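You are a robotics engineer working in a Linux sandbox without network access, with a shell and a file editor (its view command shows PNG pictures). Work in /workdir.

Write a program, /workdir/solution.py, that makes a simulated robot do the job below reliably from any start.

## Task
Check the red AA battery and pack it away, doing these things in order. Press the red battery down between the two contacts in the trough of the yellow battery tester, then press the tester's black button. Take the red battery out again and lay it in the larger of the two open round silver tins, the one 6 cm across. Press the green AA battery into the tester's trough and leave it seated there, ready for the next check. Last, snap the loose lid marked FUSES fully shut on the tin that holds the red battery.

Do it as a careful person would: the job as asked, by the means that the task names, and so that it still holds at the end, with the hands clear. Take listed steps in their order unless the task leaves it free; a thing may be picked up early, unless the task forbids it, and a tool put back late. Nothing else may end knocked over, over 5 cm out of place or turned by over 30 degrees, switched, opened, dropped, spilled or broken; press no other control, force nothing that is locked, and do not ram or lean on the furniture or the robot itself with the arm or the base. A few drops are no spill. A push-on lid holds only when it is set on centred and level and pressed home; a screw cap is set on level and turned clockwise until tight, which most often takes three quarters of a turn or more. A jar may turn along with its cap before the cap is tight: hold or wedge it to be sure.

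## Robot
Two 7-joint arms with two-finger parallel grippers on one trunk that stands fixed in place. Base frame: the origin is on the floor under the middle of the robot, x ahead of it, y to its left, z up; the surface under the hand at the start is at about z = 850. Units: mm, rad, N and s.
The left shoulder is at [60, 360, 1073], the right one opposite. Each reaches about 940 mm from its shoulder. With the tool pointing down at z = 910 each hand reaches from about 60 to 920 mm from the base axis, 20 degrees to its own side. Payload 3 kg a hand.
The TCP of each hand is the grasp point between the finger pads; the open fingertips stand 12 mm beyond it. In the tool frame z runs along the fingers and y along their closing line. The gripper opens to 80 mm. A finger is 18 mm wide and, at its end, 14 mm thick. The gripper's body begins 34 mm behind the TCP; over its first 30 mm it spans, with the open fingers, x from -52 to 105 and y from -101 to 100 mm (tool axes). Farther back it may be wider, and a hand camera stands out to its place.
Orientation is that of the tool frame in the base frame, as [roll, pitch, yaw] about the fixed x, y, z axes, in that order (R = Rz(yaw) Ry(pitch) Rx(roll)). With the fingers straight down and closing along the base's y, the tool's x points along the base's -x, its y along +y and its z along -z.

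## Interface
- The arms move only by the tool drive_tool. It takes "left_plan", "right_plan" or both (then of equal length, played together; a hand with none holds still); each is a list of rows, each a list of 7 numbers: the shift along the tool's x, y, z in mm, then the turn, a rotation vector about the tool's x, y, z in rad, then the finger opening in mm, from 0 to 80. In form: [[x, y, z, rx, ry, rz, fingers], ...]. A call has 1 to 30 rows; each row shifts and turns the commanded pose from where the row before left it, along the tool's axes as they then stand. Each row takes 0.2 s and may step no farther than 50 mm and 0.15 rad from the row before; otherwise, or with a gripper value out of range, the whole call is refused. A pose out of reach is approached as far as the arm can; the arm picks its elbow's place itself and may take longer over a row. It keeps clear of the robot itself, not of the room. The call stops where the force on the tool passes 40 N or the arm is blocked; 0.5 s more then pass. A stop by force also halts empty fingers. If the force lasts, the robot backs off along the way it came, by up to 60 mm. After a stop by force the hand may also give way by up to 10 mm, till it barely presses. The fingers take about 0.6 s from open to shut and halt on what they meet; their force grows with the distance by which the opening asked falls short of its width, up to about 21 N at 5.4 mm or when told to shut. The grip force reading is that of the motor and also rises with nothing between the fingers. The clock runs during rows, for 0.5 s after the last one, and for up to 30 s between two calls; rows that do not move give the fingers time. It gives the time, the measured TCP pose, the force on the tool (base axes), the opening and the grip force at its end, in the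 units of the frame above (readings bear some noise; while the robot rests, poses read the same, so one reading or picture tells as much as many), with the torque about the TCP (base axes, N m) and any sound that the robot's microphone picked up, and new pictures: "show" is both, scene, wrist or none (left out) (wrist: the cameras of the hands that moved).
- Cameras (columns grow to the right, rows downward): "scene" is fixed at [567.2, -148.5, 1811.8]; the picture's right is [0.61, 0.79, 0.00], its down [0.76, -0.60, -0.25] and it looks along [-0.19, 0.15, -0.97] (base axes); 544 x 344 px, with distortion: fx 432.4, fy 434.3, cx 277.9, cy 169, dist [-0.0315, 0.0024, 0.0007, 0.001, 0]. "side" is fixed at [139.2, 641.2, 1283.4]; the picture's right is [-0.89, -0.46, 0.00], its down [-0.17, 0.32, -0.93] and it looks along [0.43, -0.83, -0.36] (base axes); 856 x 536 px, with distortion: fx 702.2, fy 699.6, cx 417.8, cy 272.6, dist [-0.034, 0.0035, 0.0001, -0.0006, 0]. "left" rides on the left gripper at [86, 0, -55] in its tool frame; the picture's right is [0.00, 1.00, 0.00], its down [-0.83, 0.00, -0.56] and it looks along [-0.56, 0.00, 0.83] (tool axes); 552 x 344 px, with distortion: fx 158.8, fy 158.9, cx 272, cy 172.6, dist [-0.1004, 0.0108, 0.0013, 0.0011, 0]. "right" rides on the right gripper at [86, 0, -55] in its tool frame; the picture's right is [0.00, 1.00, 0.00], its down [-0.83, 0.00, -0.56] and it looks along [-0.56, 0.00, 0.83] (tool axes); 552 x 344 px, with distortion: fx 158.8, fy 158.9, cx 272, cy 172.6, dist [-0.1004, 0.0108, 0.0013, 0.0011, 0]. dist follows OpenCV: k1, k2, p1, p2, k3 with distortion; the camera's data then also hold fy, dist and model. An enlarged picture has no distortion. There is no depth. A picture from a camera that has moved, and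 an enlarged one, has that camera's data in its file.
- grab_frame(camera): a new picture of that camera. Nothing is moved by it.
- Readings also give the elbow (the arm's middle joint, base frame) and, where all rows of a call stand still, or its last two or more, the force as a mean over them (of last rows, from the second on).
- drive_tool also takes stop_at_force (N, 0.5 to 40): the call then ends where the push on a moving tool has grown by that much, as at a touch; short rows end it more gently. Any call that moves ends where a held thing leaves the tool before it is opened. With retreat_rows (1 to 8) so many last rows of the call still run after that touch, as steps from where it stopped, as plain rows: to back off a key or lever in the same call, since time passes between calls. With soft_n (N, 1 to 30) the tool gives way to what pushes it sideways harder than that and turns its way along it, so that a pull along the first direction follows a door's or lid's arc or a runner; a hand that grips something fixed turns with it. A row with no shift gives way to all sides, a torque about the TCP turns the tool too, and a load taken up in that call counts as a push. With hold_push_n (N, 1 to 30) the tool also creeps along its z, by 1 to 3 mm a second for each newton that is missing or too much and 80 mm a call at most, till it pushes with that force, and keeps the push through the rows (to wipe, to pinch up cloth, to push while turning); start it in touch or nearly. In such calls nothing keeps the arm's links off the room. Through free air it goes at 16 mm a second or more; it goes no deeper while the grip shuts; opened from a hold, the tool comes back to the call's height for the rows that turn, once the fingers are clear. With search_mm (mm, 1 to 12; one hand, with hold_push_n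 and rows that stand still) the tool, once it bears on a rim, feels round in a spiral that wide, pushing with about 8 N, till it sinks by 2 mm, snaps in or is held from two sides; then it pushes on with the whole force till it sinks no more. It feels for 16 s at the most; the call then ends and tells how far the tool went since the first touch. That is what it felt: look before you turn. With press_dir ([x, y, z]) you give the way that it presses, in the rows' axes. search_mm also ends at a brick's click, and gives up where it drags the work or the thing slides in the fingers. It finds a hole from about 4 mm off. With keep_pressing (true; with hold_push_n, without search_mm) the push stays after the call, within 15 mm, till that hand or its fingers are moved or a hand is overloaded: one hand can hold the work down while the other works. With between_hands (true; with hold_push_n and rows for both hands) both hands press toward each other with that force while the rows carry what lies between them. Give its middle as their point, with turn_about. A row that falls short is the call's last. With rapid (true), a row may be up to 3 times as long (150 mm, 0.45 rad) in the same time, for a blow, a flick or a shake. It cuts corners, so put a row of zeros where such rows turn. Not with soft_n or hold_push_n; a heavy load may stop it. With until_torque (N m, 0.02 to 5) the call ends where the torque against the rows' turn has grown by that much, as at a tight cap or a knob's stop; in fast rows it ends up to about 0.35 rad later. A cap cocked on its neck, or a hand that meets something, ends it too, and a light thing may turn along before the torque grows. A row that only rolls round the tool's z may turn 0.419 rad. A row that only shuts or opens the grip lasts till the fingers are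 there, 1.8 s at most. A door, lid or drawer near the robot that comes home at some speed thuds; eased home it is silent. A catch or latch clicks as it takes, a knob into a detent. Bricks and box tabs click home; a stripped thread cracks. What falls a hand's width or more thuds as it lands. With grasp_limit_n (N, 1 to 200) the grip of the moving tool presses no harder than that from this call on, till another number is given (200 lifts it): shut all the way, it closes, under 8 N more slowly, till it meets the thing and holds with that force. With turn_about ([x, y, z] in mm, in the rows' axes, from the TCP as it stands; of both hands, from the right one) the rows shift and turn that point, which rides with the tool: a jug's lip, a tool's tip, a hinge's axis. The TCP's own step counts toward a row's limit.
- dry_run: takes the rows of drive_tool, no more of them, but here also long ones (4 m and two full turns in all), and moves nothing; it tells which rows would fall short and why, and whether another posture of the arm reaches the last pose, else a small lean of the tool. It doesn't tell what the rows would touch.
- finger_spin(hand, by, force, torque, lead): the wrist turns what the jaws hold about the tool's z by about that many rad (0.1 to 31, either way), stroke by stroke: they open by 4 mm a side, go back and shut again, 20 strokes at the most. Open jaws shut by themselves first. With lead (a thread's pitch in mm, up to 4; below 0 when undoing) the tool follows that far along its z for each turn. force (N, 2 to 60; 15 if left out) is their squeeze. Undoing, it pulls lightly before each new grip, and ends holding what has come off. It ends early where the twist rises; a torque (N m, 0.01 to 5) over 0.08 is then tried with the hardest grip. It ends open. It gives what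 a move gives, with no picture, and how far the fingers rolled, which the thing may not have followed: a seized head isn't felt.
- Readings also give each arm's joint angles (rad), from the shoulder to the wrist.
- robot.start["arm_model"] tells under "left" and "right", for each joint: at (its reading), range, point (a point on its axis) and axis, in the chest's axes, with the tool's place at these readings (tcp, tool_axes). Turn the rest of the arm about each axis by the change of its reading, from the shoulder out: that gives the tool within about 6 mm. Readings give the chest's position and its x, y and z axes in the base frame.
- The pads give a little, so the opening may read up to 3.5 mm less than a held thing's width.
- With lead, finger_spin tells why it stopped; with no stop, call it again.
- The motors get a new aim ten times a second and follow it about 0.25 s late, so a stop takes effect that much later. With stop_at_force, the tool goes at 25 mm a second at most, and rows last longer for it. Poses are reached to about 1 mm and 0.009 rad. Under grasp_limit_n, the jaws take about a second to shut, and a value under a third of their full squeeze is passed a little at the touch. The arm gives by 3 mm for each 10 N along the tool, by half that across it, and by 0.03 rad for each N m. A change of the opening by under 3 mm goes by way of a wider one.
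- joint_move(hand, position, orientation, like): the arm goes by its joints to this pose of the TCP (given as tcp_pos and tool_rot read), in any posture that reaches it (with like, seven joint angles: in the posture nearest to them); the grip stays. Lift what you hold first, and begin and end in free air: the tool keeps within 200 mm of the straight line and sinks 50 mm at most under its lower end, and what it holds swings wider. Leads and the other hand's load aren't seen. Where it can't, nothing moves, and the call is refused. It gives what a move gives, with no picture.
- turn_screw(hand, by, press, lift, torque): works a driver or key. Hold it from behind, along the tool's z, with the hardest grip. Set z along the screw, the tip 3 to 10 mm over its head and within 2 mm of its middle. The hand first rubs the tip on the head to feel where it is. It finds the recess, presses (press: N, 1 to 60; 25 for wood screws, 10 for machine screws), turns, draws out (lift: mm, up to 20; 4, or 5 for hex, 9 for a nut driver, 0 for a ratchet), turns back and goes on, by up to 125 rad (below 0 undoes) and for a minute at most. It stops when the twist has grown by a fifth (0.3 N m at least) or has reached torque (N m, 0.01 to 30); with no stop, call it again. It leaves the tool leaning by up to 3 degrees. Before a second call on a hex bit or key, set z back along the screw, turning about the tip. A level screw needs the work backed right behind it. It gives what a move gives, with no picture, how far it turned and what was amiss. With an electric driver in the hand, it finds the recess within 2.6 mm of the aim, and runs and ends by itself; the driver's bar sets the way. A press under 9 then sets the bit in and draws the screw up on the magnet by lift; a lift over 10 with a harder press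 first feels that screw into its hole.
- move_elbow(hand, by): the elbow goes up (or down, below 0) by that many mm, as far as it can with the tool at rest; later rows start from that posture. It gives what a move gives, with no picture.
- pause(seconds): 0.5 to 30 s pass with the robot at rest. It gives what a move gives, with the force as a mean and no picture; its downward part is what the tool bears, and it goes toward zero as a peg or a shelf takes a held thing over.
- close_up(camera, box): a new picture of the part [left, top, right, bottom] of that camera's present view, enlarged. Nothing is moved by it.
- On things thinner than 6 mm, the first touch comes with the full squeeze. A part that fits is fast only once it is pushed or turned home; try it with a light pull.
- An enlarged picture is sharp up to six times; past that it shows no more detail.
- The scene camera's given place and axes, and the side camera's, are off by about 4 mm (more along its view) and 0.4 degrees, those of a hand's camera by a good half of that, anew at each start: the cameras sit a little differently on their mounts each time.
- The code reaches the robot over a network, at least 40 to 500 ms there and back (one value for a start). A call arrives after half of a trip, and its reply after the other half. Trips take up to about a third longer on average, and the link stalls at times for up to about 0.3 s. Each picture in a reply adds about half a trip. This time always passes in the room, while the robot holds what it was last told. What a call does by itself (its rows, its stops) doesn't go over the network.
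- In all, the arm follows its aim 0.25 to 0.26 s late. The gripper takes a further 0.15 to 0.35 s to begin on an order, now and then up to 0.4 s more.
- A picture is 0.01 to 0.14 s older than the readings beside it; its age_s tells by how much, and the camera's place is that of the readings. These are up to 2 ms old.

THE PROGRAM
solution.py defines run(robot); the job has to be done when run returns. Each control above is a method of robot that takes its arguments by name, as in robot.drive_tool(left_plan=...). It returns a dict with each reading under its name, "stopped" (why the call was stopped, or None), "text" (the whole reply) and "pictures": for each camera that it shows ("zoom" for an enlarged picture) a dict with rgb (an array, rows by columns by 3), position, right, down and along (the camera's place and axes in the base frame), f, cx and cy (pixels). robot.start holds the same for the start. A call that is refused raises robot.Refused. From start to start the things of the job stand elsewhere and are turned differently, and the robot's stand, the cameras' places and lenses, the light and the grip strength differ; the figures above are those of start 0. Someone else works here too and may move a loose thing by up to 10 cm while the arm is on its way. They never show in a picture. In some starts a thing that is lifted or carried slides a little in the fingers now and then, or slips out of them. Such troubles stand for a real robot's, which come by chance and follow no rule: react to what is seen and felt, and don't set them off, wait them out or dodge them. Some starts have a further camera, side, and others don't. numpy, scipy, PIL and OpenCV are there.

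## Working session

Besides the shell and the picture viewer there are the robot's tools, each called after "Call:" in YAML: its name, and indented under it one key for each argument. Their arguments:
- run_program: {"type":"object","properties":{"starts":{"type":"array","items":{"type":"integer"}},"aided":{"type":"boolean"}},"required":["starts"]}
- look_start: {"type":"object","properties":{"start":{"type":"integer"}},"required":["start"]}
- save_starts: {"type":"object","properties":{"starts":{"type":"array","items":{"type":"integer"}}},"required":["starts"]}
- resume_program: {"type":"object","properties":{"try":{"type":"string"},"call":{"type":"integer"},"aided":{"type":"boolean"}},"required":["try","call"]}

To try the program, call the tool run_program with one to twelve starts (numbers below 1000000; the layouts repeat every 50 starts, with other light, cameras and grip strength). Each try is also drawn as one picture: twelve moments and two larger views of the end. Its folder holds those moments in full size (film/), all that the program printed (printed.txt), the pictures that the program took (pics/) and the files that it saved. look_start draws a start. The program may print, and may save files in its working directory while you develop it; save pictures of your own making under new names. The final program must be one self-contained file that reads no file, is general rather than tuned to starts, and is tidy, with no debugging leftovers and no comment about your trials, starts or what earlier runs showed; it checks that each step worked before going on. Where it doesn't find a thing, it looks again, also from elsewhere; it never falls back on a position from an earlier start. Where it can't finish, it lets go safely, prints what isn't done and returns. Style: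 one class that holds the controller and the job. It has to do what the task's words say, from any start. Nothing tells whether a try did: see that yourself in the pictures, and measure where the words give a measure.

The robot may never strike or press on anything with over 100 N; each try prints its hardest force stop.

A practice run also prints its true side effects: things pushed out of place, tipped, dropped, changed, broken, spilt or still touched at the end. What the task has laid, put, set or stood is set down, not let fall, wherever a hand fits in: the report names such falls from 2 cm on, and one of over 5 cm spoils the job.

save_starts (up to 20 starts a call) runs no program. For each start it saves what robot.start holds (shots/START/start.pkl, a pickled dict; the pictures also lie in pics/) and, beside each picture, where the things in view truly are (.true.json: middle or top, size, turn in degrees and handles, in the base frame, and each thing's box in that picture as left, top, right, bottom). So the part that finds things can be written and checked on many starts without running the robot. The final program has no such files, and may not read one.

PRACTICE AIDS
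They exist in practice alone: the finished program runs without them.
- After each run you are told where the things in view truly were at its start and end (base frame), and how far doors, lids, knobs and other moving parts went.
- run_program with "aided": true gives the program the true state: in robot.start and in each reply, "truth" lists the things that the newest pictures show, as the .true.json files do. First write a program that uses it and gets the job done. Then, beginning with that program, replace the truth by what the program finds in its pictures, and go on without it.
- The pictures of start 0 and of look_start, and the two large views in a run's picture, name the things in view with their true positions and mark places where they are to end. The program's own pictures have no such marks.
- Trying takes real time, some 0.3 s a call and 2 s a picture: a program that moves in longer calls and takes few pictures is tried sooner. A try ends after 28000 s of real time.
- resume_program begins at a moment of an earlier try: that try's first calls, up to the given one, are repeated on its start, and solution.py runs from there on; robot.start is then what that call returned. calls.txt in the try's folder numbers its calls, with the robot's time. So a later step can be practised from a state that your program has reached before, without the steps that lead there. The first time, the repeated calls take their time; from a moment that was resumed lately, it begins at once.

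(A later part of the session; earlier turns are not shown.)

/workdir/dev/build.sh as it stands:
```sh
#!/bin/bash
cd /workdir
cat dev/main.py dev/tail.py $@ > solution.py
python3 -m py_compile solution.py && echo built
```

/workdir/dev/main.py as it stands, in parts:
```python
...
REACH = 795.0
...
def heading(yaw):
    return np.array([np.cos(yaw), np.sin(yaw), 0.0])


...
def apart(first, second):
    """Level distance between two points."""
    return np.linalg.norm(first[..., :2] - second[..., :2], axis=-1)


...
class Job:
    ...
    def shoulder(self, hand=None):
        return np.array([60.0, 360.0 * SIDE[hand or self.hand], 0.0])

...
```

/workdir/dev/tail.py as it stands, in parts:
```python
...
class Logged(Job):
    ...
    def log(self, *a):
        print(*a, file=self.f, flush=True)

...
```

Call:
run_program:
  starts: [24,26,12,28]
  aided: true

```text
start 24: the program ran to its end; ended at 329 s after 197 calls; force stops 0; side effects: none; picture: runs/025_start24/film.png
truly, at the start (base frame, mm): aa battery middle [555.0, 262.0, 857.0], turned -97.0 degrees; cell tester trough top [561.0, 70.0, 862.0], turned -90.0 degrees; cell tester test button middle [615.0, 39.0, 876.0], slid to -0.0 (shut 0.0, open 5.0); fuse tin middle [654.0, -259.0, 862.0], turned -1.0 degrees; aa battery middle [509.0, 6.0, 857.0], turned -113.0 degrees; cell tester plunger contact middle [561.0, 38.0, 869.0], slid to 0.0 (shut 0.0, open 7.0); cell tester middle [594.0, 70.0, 862.0], turned -90.0 degrees; fuse tin lid middle [540.0, -210.0, 856.0], turned -90.0 degrees; kitchen scale tare button middle [714.0, -5.0, 869.0], slid to -0.0 (shut 0.0, open 2.0); pick-up magnet middle [690.0, -80.0, 872.0], turned -90.0 degrees; silver disc tin middle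 [787.0, -428.0, 871.0], turned -90.0 degrees; aa battery middle [687.0, 350.0, 857.0], turned -82.0 degrees; kitchen scale middle [800.0, 50.0, 859.0], turned -90.0 degrees
truly, at the end (base frame, mm): aa battery middle [555.0, 262.0, 857.0], turned -97.0 degrees; cell tester trough top [562.0, 70.0, 862.0], turned -90.0 degrees; cell tester test button middle [615.0, 39.0, 876.0], slid to -0.0 (shut 0.0, open 5.0); fuse tin middle [652.0, -259.0, 862.0], turned 1.0 degrees; aa battery middle [509.0, 6.0, 857.0], turned -113.0 degrees; fuse tin lid middle [653.0, -287.0, 871.0], turned 50.0 degrees; silver disc tin middle [787.0, -428.0, 871.0], turned -90.0 degrees; pick-up magnet middle [690.0, -80.0, 872.0], turned -90.0 degrees; kitchen scale tare button middle [714.0, -5.0, 869.0], slid to -0.0 (shut 0.0, open 2.0); plywood base board middle [868.0, -495.0, 856.0], turned -85.0 degrees; glass bowl middle [981.0, -360.0, 890.0], turned -90.0 degrees; blue binder clip jaw middle [933.0, -110.0, 856.0], turned to -0.0 degrees (shut 0.0, open 38.0); cell tester plunger contact middle [562.0, 38.0, 869.0], slid to 0.0 (shut 0.0, open 7.0); glass bowl middle [749.0, -634.0, 890.0], turned -90.0 degrees; small binder clip jaw middle [748.0, -639.0, 874.0], turned to -0.0 degrees (shut 0.0, open 38.0); cell tester middle [594.0, 70.0, 862.0], turned -90.0 degrees
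truly, parts that move: cell tester test button slides from 0 (shut) to 5 (open) mm: -0 at the start, -0 to -0 on the way, -0 at the end; cell tester plunger contact slides from 0 (shut) to 7 (open) mm: 0 at the start, 0 to 0 on the way, 0 at the end; kitchen scale tare button slides from 0 (shut) to 2 (open) mm: -0 at the start, -0 to -0 on the way, -0 at the end; cell tester spring contact slides from 0 (shut) to 1 (open) mm: -0 at the start, -0 to -0 on the way, -0 at the end; small binder clip jaw turns from 0 (shut) to 38 (open) degrees: -0 at the start, -0 to -0 on the way, -0 at the end; blue binder clip jaw turns from 0 (shut) to 38 (open) degrees: -0 at the start, -0 to -0 on the way, -0 at the end; bend of the ribbon cable turns from -80 (shut) to 80 (open) degrees: 0 at the start, 0 to 0 on the way, 0 at the end
Setback: lid: put down to be taken afresh
Setback: lid: put down to be taken afresh
Setback: lid: put down to be taken afresh
Setback: lid: put down to be taken afresh

start 26: the program ran to its end; ended at 278 s after 168 calls; force stops 0; side effects: none; picture: runs/025_start26/film.png
truly, at the start (base frame, mm): aa battery middle [595.0, 236.0, 857.0], turned -124.0 degrees; cell tester trough top [611.0, 20.0, 862.0], turned -90.0 degrees; cell tester test button middle [665.0, -11.0, 876.0], slid to -0.0 (shut 0.0, open 5.0); fuse tin middle [690.0, -246.0, 862.0], turned -85.0 degrees; aa battery middle [537.0, -75.0, 857.0], turned -172.0 degrees; cell tester spring contact middle [611.0, 50.0, 869.0], slid to -0.0 (shut 0.0, open 1.0); fuse tin lid middle [590.0, -260.0, 856.0], turned -90.0 degrees; cell tester middle [644.0, 20.0, 862.0], turned -90.0 degrees; cell tester plunger contact middle [611.0, -12.0, 869.0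], slid to 0.0 (shut 0.0, open 7.0); aa battery middle [737.0, 300.0, 857.0], turned -82.0 degrees; kitchen scale tare button middle [764.0, -55.0, 869.0], slid to -0.0 (shut 0.0, open 2.0); pick-up magnet middle [740.0, -130.0, 872.0], turned -90.0 degrees; kitchen scale middle [850.0, 0.0, 859.0], turned -90.0 degrees; silver disc tin middle [837.0, -478.0, 871.0], turned -90.0 degrees; steel parts dish middle [925.0, 185.0, 871.0], turned -90.0 degrees; screw tin lid middle [880.0, 325.0, 867.0], turned -90.0 degrees
truly, at the end (base frame, mm): aa battery middle [595.0, 236.0, 857.0], turned -124.0 degrees; cell tester trough top [611.0, 20.0, 862.0], turned -90.0 degrees; cell tester test button middle [665.0, -11.0, 876.0], slid to -0.0 (shut 0.0, open 5.0); fuse tin middle [692.0, -246.0, 862.0], turned -86.0 degrees; aa battery middle [537.0, -75.0, 857.0], turned -172.0 degrees; fuse tin lid middle [712.0, -267.0, 871.0], turned 115.0 degrees; pick-up magnet middle [740.0, -130.0, 872.0], turned -90.0 degrees; kitchen scale tare button middle [764.0, -55.0, 869.0], slid to -0.0 (shut 0.0, open 2.0); cell tester plunger contact middle [611.0, -13.0, 869.0], slid to 0.0 (shut 0.0, open 7.0); silver disc tin middle [837.0, -478.0, 871.0], turned -90.0 degrees; cell tester middle [644.0, 20.0, 862.0], turned -90.0 degrees; kitchen scale middle [850.0, 0.0, 859.0], turned -90.0 degrees; blue binder clip jaw middle [983.0, -160.0, 856.0], turned to -0.0 degrees (shut 0.0, open 38.0); blue binder clip middle [983.0, -160.0, 854.0], turned -150.0 degrees; eraser middle [985.0, -55.0, 856.0], turned -82.0 degrees; glass bowl middle [1031.0, -410.0, 890.0], turned -90.0 degrees
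truly, parts that move: cell tester test button slides from 0 (shut) to 5 (open) mm: -0 at the start, -0 to -0 on the way, -0 at the end; cell tester spring contact slides from 0 (shut) to 1 (open) mm: -0 at the start, -0 to -0 on the way, -0 at the end; cell tester plunger contact slides from 0 (shut) to 7 (open) mm: 0 at the start, 0 to 0 on the way, 0 at the end; kitchen scale tare button slides from 0 (shut) to 2 (open) mm: -0 at the start, -0 to -0 on the way, -0 at the end; blue binder clip jaw turns from 0 (shut) to 38 (open) degrees: -0 at the start, -0 to -0 on the way, -0 at the end
Setback: lid: put down to be taken afresh
Setback: lid: put down to be taken afresh
Setback: lid: put down to be taken afresh
Setback: lid: put down to be taken afresh

start 12: the program ran to its end; ended at 262 s after 166 calls; force stops 0; side effects: none; picture: runs/025_start12/film.png
truly, at the start (base frame, mm): aa battery middle [630.0, 179.0, 857.0], turned -16.0 degrees; cell tester trough top [661.0, 70.0, 862.0], turned -90.0 degrees; cell tester test button middle [715.0, 39.0, 876.0], slid to -0.0 (shut 0.0, open 5.0); fuse tin middle [576.0, -116.0, 862.0], turned -138.0 degrees; aa battery middle [570.0, -24.0, 857.0], turned 29.0 degrees; cell tester spring contact middle [661.0, 100.0, 869.0], slid to -0.0 (shut 0.0, open 1.0); cell tester plunger contact middle [661.0, 38.0, 869.0], slid to 0.0 (shut 0.0, open 7.0); cell tester middle [694.0, 70.0, 862.0], turned -90.0 degrees; fuse tin lid middle [640.0, -210.0, 856.0], turned -90.0 degrees; pick-up magnet middle [790.0, -80.0, 872.0], turned -90.0 degrees; kitchen scale tare button middle [814.0, -5.0, 869.0], slid to -0.0 (shut 0.0, open 2.0)
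truly, at the end (base frame, mm): aa battery middle [630.0, 179.0, 857.0], turned -16.0 degrees; cell tester trough top [662.0, 70.0, 862.0], turned -90.0 degrees; cell tester test button middle [715.0, 39.0, 876.0], slid to -0.0 (shut 0.0, open 5.0); fuse tin middle [575.0, -117.0, 862.0], turned -138.0 degrees; aa battery middle [570.0, -24.0, 857.0], turned 29.0 degrees; fuse tin lid middle [547.0, -111.0, 871.0], turned 103.0 degrees; cell tester plunger contact middle [662.0, 38.0, 869.0], slid to 0.0 (shut 0.0, open 7.0); cell tester middle [694.0, 70.0, 862.0], turned -90.0 degrees; cell tester spring contact middle [662.0, 100.0, 869.0], slid to -0.0 (shut 0.0, open 1.0); pick-up magnet middle [790.0, -80.0, 872.0], turned -90.0 degrees; kitchen scale tare button middle [814.0, -5.0, 869.0], slid to -0.0 (shut 0.0, open 2.0); kitchen scale middle [900.0, 50.0, 859.0], turned -90.0 degrees; paint brush middle [630.0, 750.0, 788.0], turned -86.0 degrees
truly, parts that move: cell tester test button slides from 0 (shut) to 5 (open) mm: -0 at the start, -0 to -0 on the way, -0 at the end; cell tester spring contact slides from 0 (shut) to 1 (open) mm: -0 at the start, -0 to -0 on the way, -0 at the end; cell tester plunger contact slides from 0 (shut) to 7 (open) mm: 0 at the start, 0 to 0 on the way, 0 at the end; kitchen scale tare button slides from 0 (shut) to 2 (open) mm: -0 at the start, -0 to -0 on the way, -0 at the end
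Setback: lid: put down to be taken afresh
Setback: lid: put down to be taken afresh
Setback: lid: put down to be taken afresh
Setback: lid: put down to be taken afresh

start 28: the program ran to its end; ended at 267 s after 158 calls; force stops 0; side effects: none; picture: runs/025_start28/film.png
truly, at the start (base frame, mm): aa battery middle [585.0, 217.0, 857.0], turned -47.0 degrees; cell tester trough top [611.0, 20.0, 862.0], turned -90.0 degrees; cell tester test button middle [665.0, -11.0, 876.0], slid to -0.0 (shut 0.0, open 5.0); fuse tin middle [635.0, -345.0, 862.0], turned 165.0 degrees; aa battery middle [564.0, -77.0, 857.0], turned -152.0 degrees; cell tester middle [644.0, 20.0, 862.0], turned -90.0 degrees; cell tester plunger contact middle [611.0, -12.0, 869.0], slid to 0.0 (shut 0.0, open 7.0); fuse tin lid middle [590.0, -260.0, 856.0], turned -90.0 degrees; aa battery middle [737.0, 300.0, 857.0], turned -82.0 degrees; kitchen scale tare button middle [764.0, -55.0, 869.0], slid to -0.0 (shut 0.0, open 2.0); kitchen scale middle [850.0, 0.0, 859.0], turned -90.0 degrees; pick-up magnet middle [740.0, -130.0, 872.0], turned -90.0 degrees; steel parts dish middle [925.0, 185.0, 871.0], turned -90.0 degrees; screw tin lid middle [880.0, 325.0, 867.0], turned -90.0 degrees; screw tin middle [880.0, 325.0, 861.0], turned -90.0 degrees
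truly, at the end (base frame, mm): aa battery middle [585.0, 217.0, 857.0], turned -47.0 degrees; cell tester trough top [611.0, 20.0, 862.0], turned -90.0 degrees; cell tester test button middle [665.0, -11.0, 876.0], slid to -0.0 (shut 0.0, open 5.0); fuse tin middle [637.0, -342.0, 862.0], turned 163.0 degrees; aa battery middle [564.0, -77.0, 857.0], turned -152.0 degrees; fuse tin lid middle [672.0, -331.0, 870.0], turned 61.0 degrees; pick-up magnet middle [740.0, -130.0, 872.0], turned -90.0 degrees; silver disc tin middle [837.0, -478.0, 871.0], turned -90.0 degrees; kitchen scale tare button middle [764.0, -55.0, 869.0], slid to -0.0 (shut 0.0, open 2.0); cell tester plunger contact middle [611.0, -12.0, 869.0], slid to 0.0 (shut 0.0, open 7.0); plywood base board middle [918.0, -545.0, 856.0], turned -85.0 degrees; cell tester middle [644.0, 20.0, 862.0], turned -90.0 degrees; blue binder clip jaw middle [983.0, -160.0, 856.0], turned to -0.0 degrees (shut 0.0, open 38.0); glass bowl middle [1031.0, -410.0, 890.0], turned -90.0 degrees; glass bowl middle [799.0, -684.0, 890.0], turned -90.0 degrees; paint brush middle [580.0, 700.0, 788.0], turned -86.0 degrees
truly, parts that move: cell tester test button slides from 0 (shut) to 5 (open) mm: -0 at the start, -0 to -0 on the way, -0 at the end; cell tester plunger contact slides from 0 (shut) to 7 (open) mm: 0 at the start, 0 to 0 on the way, 0 at the end; kitchen scale tare button slides from 0 (shut) to 2 (open) mm: -0 at the start, -0 to -0 on the way, -0 at the end; cell tester spring contact slides from 0 (shut) to 1 (open) mm: -0 at the start, -0 to -0 on the way, -0 at the end; blue binder clip jaw turns from 0 (shut) to 38 (open) degrees: -0 at the start, -0 to -0 on the way, -0 at the end; bend of the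 ribbon cable turns from -80 (shut) to 80 (open) degrees: 0 at the start, 0 to 0 on the way, 0 at the end
Setback: lid: put down to be taken afresh
Setback: lid: put down to be taken afresh
Setback: lid: put down to be taken afresh
Setback: lid: put down to be taken afresh
```

```bash
cd /workdir; cat > dev/faults3.py <<'E'


class Faulty(Logged):
    """Pretends that goals have been moved, by spoiling what is remembered of them."""
    def __init__(self, robot):
        super().__init__(robot)
        self.rng = np.random.default_rng(int(robot.start["pictures"]["scene"]["rgb"].sum()))
        self.dropped = set()

    def approach(self, name, stance, opening=None):
        key = name, self.held and self.held["name"]
        if key not in self.dropped and name in self.known:
            self.dropped.add(key)
            for _ in range(100):
                off = self.rng.uniform(25, 100) * heading(self.rng.uniform(0, 6.28))
                if apart(self.known[name][:3] + off, self.shoulder()) < REACH - 20 and off[0] < 30:
                    self.known[name] = self.known[name] + np.r_[off, 0, 0, 0, 0]
                    self.log("#### MOVED", key, off)
                    break
        return super().approach(name, stance, opening)


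def run(robot):
    job = Faulty(robot)
    try:
        job.run()
    finally:
        import pickle
        pickle.dump(job.data, open("data.pkl", "wb"))
E
dev/build.sh dev/faults3.py
```

```text
built
```

Call:
run_program:
  starts: [21,25,28,67,54]
  aided: true

```text
start 21: the program ran to its end; ended at 280 s after 180 calls; force stops 0; side effects: none; picture: runs/026_start21/film.png
truly, at the start (base frame, mm): aa battery middle [549.0, 185.0, 857.0], turned 31.0 degrees; cell tester trough top [561.0, 20.0, 862.0], turned -90.0 degrees; cell tester test button middle [615.0, -11.0, 876.0], slid to -0.0 (shut 0.0, open 5.0); fuse tin middle [442.0, -214.0, 862.0], turned -83.0 degrees; aa battery middle [480.0, -60.0, 857.0], turned -90.0 degrees; fuse tin lid middle [540.0, -260.0, 856.0], turned -90.0 degrees; cell tester spring contact middle [561.0, 50.0, 869.0], slid to -0.0 (shut 0.0, open 1.0); cell tester middle [594.0, 20.0, 862.0], turned -90.0 degrees; pick-up magnet middle [690.0, -130.0, 872.0], turned -90.0 degrees; kitchen scale tare button middle [714.0, -55.0, 869.0], slid to -0.0 (shut 0.0, open 2.0); silver disc tin middle [787.0, -478.0, 871.0], turned -90.0 degrees; aa battery middle [687.0, 300.0, 857.0], turned -82.0 degrees; kitchen scale middle [800.0, 0.0, 859.0], turned -90.0 degrees
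truly, at the end (base frame, mm): aa battery middle [450.0, -218.0, 861.0], turned 89.0 degrees; cell tester trough top [562.0, 20.0, 862.0], turned -90.0 degrees; cell tester test button middle [616.0, -11.0, 876.0], slid to -0.0 (shut 0.0, open 5.0); fuse tin middle [450.0, -218.0, 862.0], turned -83.0 degrees; aa battery middle [562.0, 18.0, 869.0], turned -91.0 degrees; fuse tin lid middle [450.0, -218.0, 871.0], turned -127.0 degrees; glass bowl middle [749.0, -684.0, 890.0], turned -90.0 degrees
truly, parts that move: cell tester test button slides from 0 (shut) to 5 (open) mm: -0 at the start, -0 to 5 on the way, -0 at the end; cell tester spring contact slides from 0 (shut) to 1 (open) mm: -0 at the start, -0 to 0.2 on the way, -0 at the end; kitchen scale tare button slides from 0 (shut) to 2 (open) mm: -0 at the start, -0 to -0 on the way, -0 at the end; cell tester plunger contact slides from 0 (shut) to 7 (open) mm: 0 at the start, 0 to 5.2 on the way, 0 at the end; blue binder clip jaw turns from 0 (shut) to 38 (open) degrees: -0 at the start, -0 to -0 on the way, -0 at the end
Done: seat the red battery in the tester and press the button
Done: lay the red battery in the large tin
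Done: seat the green battery in the tester
Done: snap the lid shut on the tin
Done: confirm that the green battery is still seated

start 25: the program ran to its end; ended at 211 s after 140 calls; force stops 0; side effects: none; picture: runs/026_start25/film.png
truly, at the start (base frame, mm): aa battery middle [622.0, 330.0, 857.0], turned -43.0 degrees; cell tester trough top [611.0, 120.0, 862.0], turned -90.0 degrees; cell tester test button middle [665.0, 89.0, 876.0], slid to -0.0 (shut 0.0, open 5.0); fuse tin middle [490.0, -207.0, 862.0], turned 60.0 degrees; aa battery middle [559.0, 51.0, 857.0], turned 7.0 degrees; cell tester middle [644.0, 120.0, 862.0], turned -90.0 degrees; cell tester plunger contact middle [611.0, 88.0, 869.0], slid to 0.0 (shut 0.0, open 7.0); fuse tin lid middle [590.0, -160.0, 856.0], turned -90.0 degrees; aa battery middle [737.0, 400.0, 857.0], turned -82.0 degrees; kitchen scale tare button middle [764.0, 45.0, 869.0], slid to -0.0 (shut 0.0, open 2.0); kitchen scale middle [850.0, 100.0, 859.0], turned -90.0 degrees; pick-up magnet middle [740.0, -30.0, 872.0], turned -90.0 degrees; steel parts dish middle [925.0, 285.0, 871.0], turned -90.0 degrees; screw tin lid middle [880.0, 425.0, 867.0], turned -90.0 degrees; screw tin middle [880.0, 425.0, 861.0], turned -90.0 degrees; silver disc tin middle [837.0, -378.0, 871.0], turned -90.0 degrees
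truly, at the end (base frame, mm): aa battery middle [615.0, 119.0, 869.0], turned -90.0 degrees; cell tester trough top [615.0, 119.0, 862.0], turned -90.0 degrees; cell tester test button middle [668.0, 88.0, 876.0], slid to -0.0 (shut 0.0, open 5.0); fuse tin middle [490.0, -207.0, 862.0], turned 60.0 degrees; aa battery middle [559.0, 51.0, 857.0], turned 7.0 degrees; paint brush middle [580.0, 800.0, 788.0], turned -86.0 degrees; aa battery middle [737.0, 400.0, 857.0], turned -82.0 degrees
truly, parts that move: cell tester test button slides from 0 (shut) to 5 (open) mm: -0 at the start, -0 to -0 on the way, -0 at the end; cell tester plunger contact slides from 0 (shut) to 7 (open) mm: 0 at the start, 0 to 0 on the way, 0 at the end; kitchen scale tare button slides from 0 (shut) to 2 (open) mm: -0 at the start, -0 to -0 on the way, -0 at the end; cell tester spring contact slides from 0 (shut) to 1 (open) mm: -0 at the start, -0 to -0 on the way, -0 at the end; top right parts cabinet drawer slides from 0 (shut) to 125 (open) mm: 0 at the start, 0 to 0 on the way, 0 at the end
Setback: red: it is not in the trough
Setback: red: the fingers don't fit round it
Setback: red: the fingers don't fit round it
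Setback: red: the fingers don't fit round it
Setback: red: the fingers don't fit round it
Setback: red: the fingers don't fit round it
Setback: red: the fingers don't fit round it
Setback: red: the fingers don't fit round it
NOT done: seat the red battery in the tester and press the button
NOT done: lay the red battery in the large tin
NOT done: seat the green battery in the tester
NOT done: snap the lid shut on the tin
NOT done: confirm that the green battery is still seated

start 28: the program ran to its end; ended at 270 s after 176 calls; force stops 0; side effects: none; picture: runs/026_start28/film.png
truly, at the start (base frame, mm): aa battery middle [585.0, 217.0, 857.0], turned -47.0 degrees; cell tester trough top [611.0, 20.0, 862.0], turned -90.0 degrees; cell tester test button middle [665.0, -11.0, 876.0], slid to -0.0 (shut 0.0, open 5.0); fuse tin middle [635.0, -345.0, 862.0], turned 165.0 degrees; aa battery middle [564.0, -77.0, 857.0], turned -152.0 degrees; cell tester middle [644.0, 20.0, 862.0], turned -90.0 degrees; cell tester plunger contact middle [611.0, -12.0, 869.0], slid to 0.0 (shut 0.0, open 7.0); fuse tin lid middle [590.0, -260.0, 856.0], turned -90.0 degrees; aa battery middle [737.0, 300.0, 857.0], turned -82.0 degrees; kitchen scale tare button middle [764.0, -55.0, 869.0], slid to -0.0 (shut 0.0, open 2.0); kitchen scale middle [850.0, 0.0, 859.0], turned -90.0 degrees; pick-up magnet middle [740.0, -130.0, 872.0], turned -90.0 degrees; steel parts dish middle [925.0, 185.0, 871.0], turned -90.0 degrees; screw tin lid middle [880.0, 325.0, 867.0], turned -90.0 degrees; screw tin middle [880.0, 325.0, 861.0], turned -90.0 degrees
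truly, at the end (base frame, mm): aa battery middle [642.0, -345.0, 861.0], turned -89.0 degrees; cell tester trough top [614.0, 19.0, 862.0], turned -90.0 degrees; cell tester test button middle [667.0, -13.0, 876.0], slid to -0.0 (shut 0.0, open 5.0); fuse tin middle [643.0, -344.0, 862.0], turned 165.0 degrees; aa battery middle [615.0, 19.0, 869.0], turned -90.0 degrees; paint brush middle [580.0, 700.0, 788.0], turned -86.0 degrees; fuse tin lid middle [643.0, -344.0, 871.0], turned -100.0 degrees
truly, parts that move: cell tester test button slides from 0 (shut) to 5 (open) mm: -0 at the start, -0 to 5 on the way, -0 at the end; cell tester plunger contact slides from 0 (shut) to 7 (open) mm: 0 at the start, 0 to 5.2 on the way, 0 at the end; kitchen scale tare button slides from 0 (shut) to 2 (open) mm: -0 at the start, -0 to -0 on the way, -0 at the end; cell tester spring contact slides from 0 (shut) to 1 (open) mm: -0 at the start, -0 to 0.1 on the way, -0 at the end; blue binder clip jaw turns from 0 (shut) to 38 (open) degrees: -0 at the start, -0 to -0 on the way, -0 at the end; blue binder clip lever turns from 0 (shut) to 160 (open) degrees: -0 at the start, -0 to -0 on the way, -0 at the end; blue binder clip lever turns from 0 (shut) to 160 (open) degrees: -0 at the start, -0 to -0 on the way, -0 at the end; blue binder clip lever turns from 0 (shut) to 160 (open) degrees: -0 at the start, -0 to -0 on the way, -0 at the end
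Done: seat the red battery in the tester and press the button
Done: lay the red battery in the large tin
Done: seat the green battery in the tester
Done: snap the lid shut on the tin
Done: confirm that the green battery is still seated

start 67: the program ran to its end; ended at 225 s after 174 calls; force stops 0; side effects: none; picture: runs/026_start67/film.png
truly, at the start (base frame, mm): aa battery middle [661.0, 202.0, 857.0], turned -133.0 degrees; cell tester trough top [661.0, 70.0, 862.0], turned -90.0 degrees; cell tester test button middle [715.0, 39.0, 876.0], slid to -0.0 (shut 0.0, open 5.0); fuse tin middle [765.0, -172.0, 862.0], turned 178.0 degrees; aa battery middle [593.0, 10.0, 857.0], turned 7.0 degrees; cell tester spring contact middle [661.0, 100.0, 869.0], slid to -0.0 (shut 0.0, open 1.0); cell tester middle [694.0, 70.0, 862.0], turned -90.0 degrees; fuse tin lid middle [640.0, -210.0, 856.0], turned -90.0 degrees; kitchen scale tare button middle [814.0, -5.0, 869.0], slid to -0.0 (shut 0.0, open 2.0); aa battery middle [787.0, 350.0, 857.0], turned -82.0 degrees; pick-up magnet middle [790.0, -80.0, 872.0], turned -90.0 degrees; kitchen scale middle [900.0, 50.0, 859.0], turned -90.0 degrees
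truly, at the end (base frame, mm): aa battery middle [773.0, -172.0, 861.0], turned -89.0 degrees; cell tester trough top [663.0, 69.0, 862.0], turned -90.0 degrees; cell tester test button middle [716.0, 38.0, 876.0], slid to -0.0 (shut 0.0, open 5.0); fuse tin middle [773.0, -171.0, 862.0], turned 178.0 degrees; aa battery middle [662.0, 69.0, 869.0], turned 90.0 degrees; paint brush middle [630.0, 750.0, 788.0], turned -86.0 degrees
truly, parts that move: cell tester test button slides from 0 (shut) to 5 (open) mm: -0 at the start, -0 to 5 on the way, -0 at the end; cell tester spring contact slides from 0 (shut) to 1 (open) mm: -0 at the start, -0 to 0.2 on the way, -0 at the end; kitchen scale tare button slides from 0 (shut) to 2 (open) mm: -0 at the start, -0 to -0 on the way, -0 at the end; cell tester plunger contact slides from 0 (shut) to 7 (open) mm: 0 at the start, 0 to 5.2 on the way, 0 at the end; blue binder clip jaw turns from 0 (shut) to 38 (open) degrees: -0 at the start, -0 to -0 on the way, -0 at the end; blue binder clip lever turns from 0 (shut) to 160 (open) degrees: -0 at the start, -0 to -0 on the way, -0 at the end; blue binder clip lever turns from 0 (shut) to 160 (open) degrees: -0 at the start, -0 to -0 on the way, -0 at the end; blue binder clip lever turns from 0 (shut) to 160 (open) degrees: -0 at the start, -0 to -0 on the way, -0 at the end
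Done: seat the red battery in the tester and press the button
Done: lay the red battery in the large tin
Done: seat the green battery in the tester
Done: snap the lid shut on the tin
Done: confirm that the green battery is still seated

start 54: the program ran to its end; ended at 232 s after 163 calls; force stops 0; side effects: none; picture: runs/026_start54/film.png
truly, at the start (base frame, mm): aa battery middle [573.0, 173.0, 857.0], turned 6.0 degrees; cell tester trough top [561.0, 70.0, 862.0], turned -90.0 degrees; cell tester test button middle [615.0, 39.0, 876.0], slid to -0.0 (shut 0.0, open 5.0); fuse tin middle [607.0, -39.0, 862.0], turned -39.0 degrees; aa battery middle [514.0, -14.0, 857.0], turned -178.0 degrees; fuse tin lid middle [540.0, -210.0, 856.0], turned -90.0 degrees; cell tester middle [594.0, 70.0, 862.0], turned -90.0 degrees; cell tester plunger contact middle [561.0, 38.0, 869.0], slid to 0.0 (shut 0.0, open 7.0); aa battery middle [687.0, 350.0, 857.0], turned -82.0 degrees; pick-up magnet middle [690.0, -80.0, 872.0], turned -90.0 degrees; kitchen scale tare button middle [714.0, -5.0, 869.0], slid to -0.0 (shut 0.0, open 2.0); silver disc tin middle [787.0, -428.0, 871.0], turned -90.0 degrees; screw tin lid middle [830.0, 375.0, 867.0], turned -90.0 degrees; kitchen scale middle [800.0, 50.0, 859.0], turned -90.0 degrees; screw tin middle [830.0, 375.0, 861.0], turned -90.0 degrees; steel parts dish middle [875.0, 235.0, 871.0], turned -90.0 degrees
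truly, at the end (base frame, mm): aa battery middle [611.0, -46.0, 861.0], turned -90.0 degrees; cell tester trough top [563.0, 69.0, 862.0], turned -90.0 degrees; cell tester test button middle [617.0, 38.0, 876.0], slid to -0.0 (shut 0.0, open 5.0); fuse tin middle [612.0, -47.0, 862.0], turned -40.0 degrees; aa battery middle [564.0, 67.0, 869.0], turned 89.0 degrees; glass bowl middle [749.0, -634.0, 890.0], turned -90.0 degrees; aa battery middle [687.0, 350.0, 857.0], turned -82.0 degrees
truly, parts that move: cell tester test button slides from 0 (shut) to 5 (open) mm: -0 at the start, -0 to 5 on the way, -0 at the end; cell tester plunger contact slides from 0 (shut) to 7 (open) mm: 0 at the start, 0 to 5.2 on the way, 0 at the end; kitchen scale tare button slides from 0 (shut) to 2 (open) mm: -0 at the start, -0 to -0 on the way, -0 at the end; cell tester spring contact slides from 0 (shut) to 1 (open) mm: -0 at the start, -0 to 0.2 on the way, -0 at the end
Done: seat the red battery in the tester and press the button
Done: lay the red battery in the large tin
Done: seat the green battery in the tester
Done: snap the lid shut on the tin
Done: confirm that the green battery is still seated
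```

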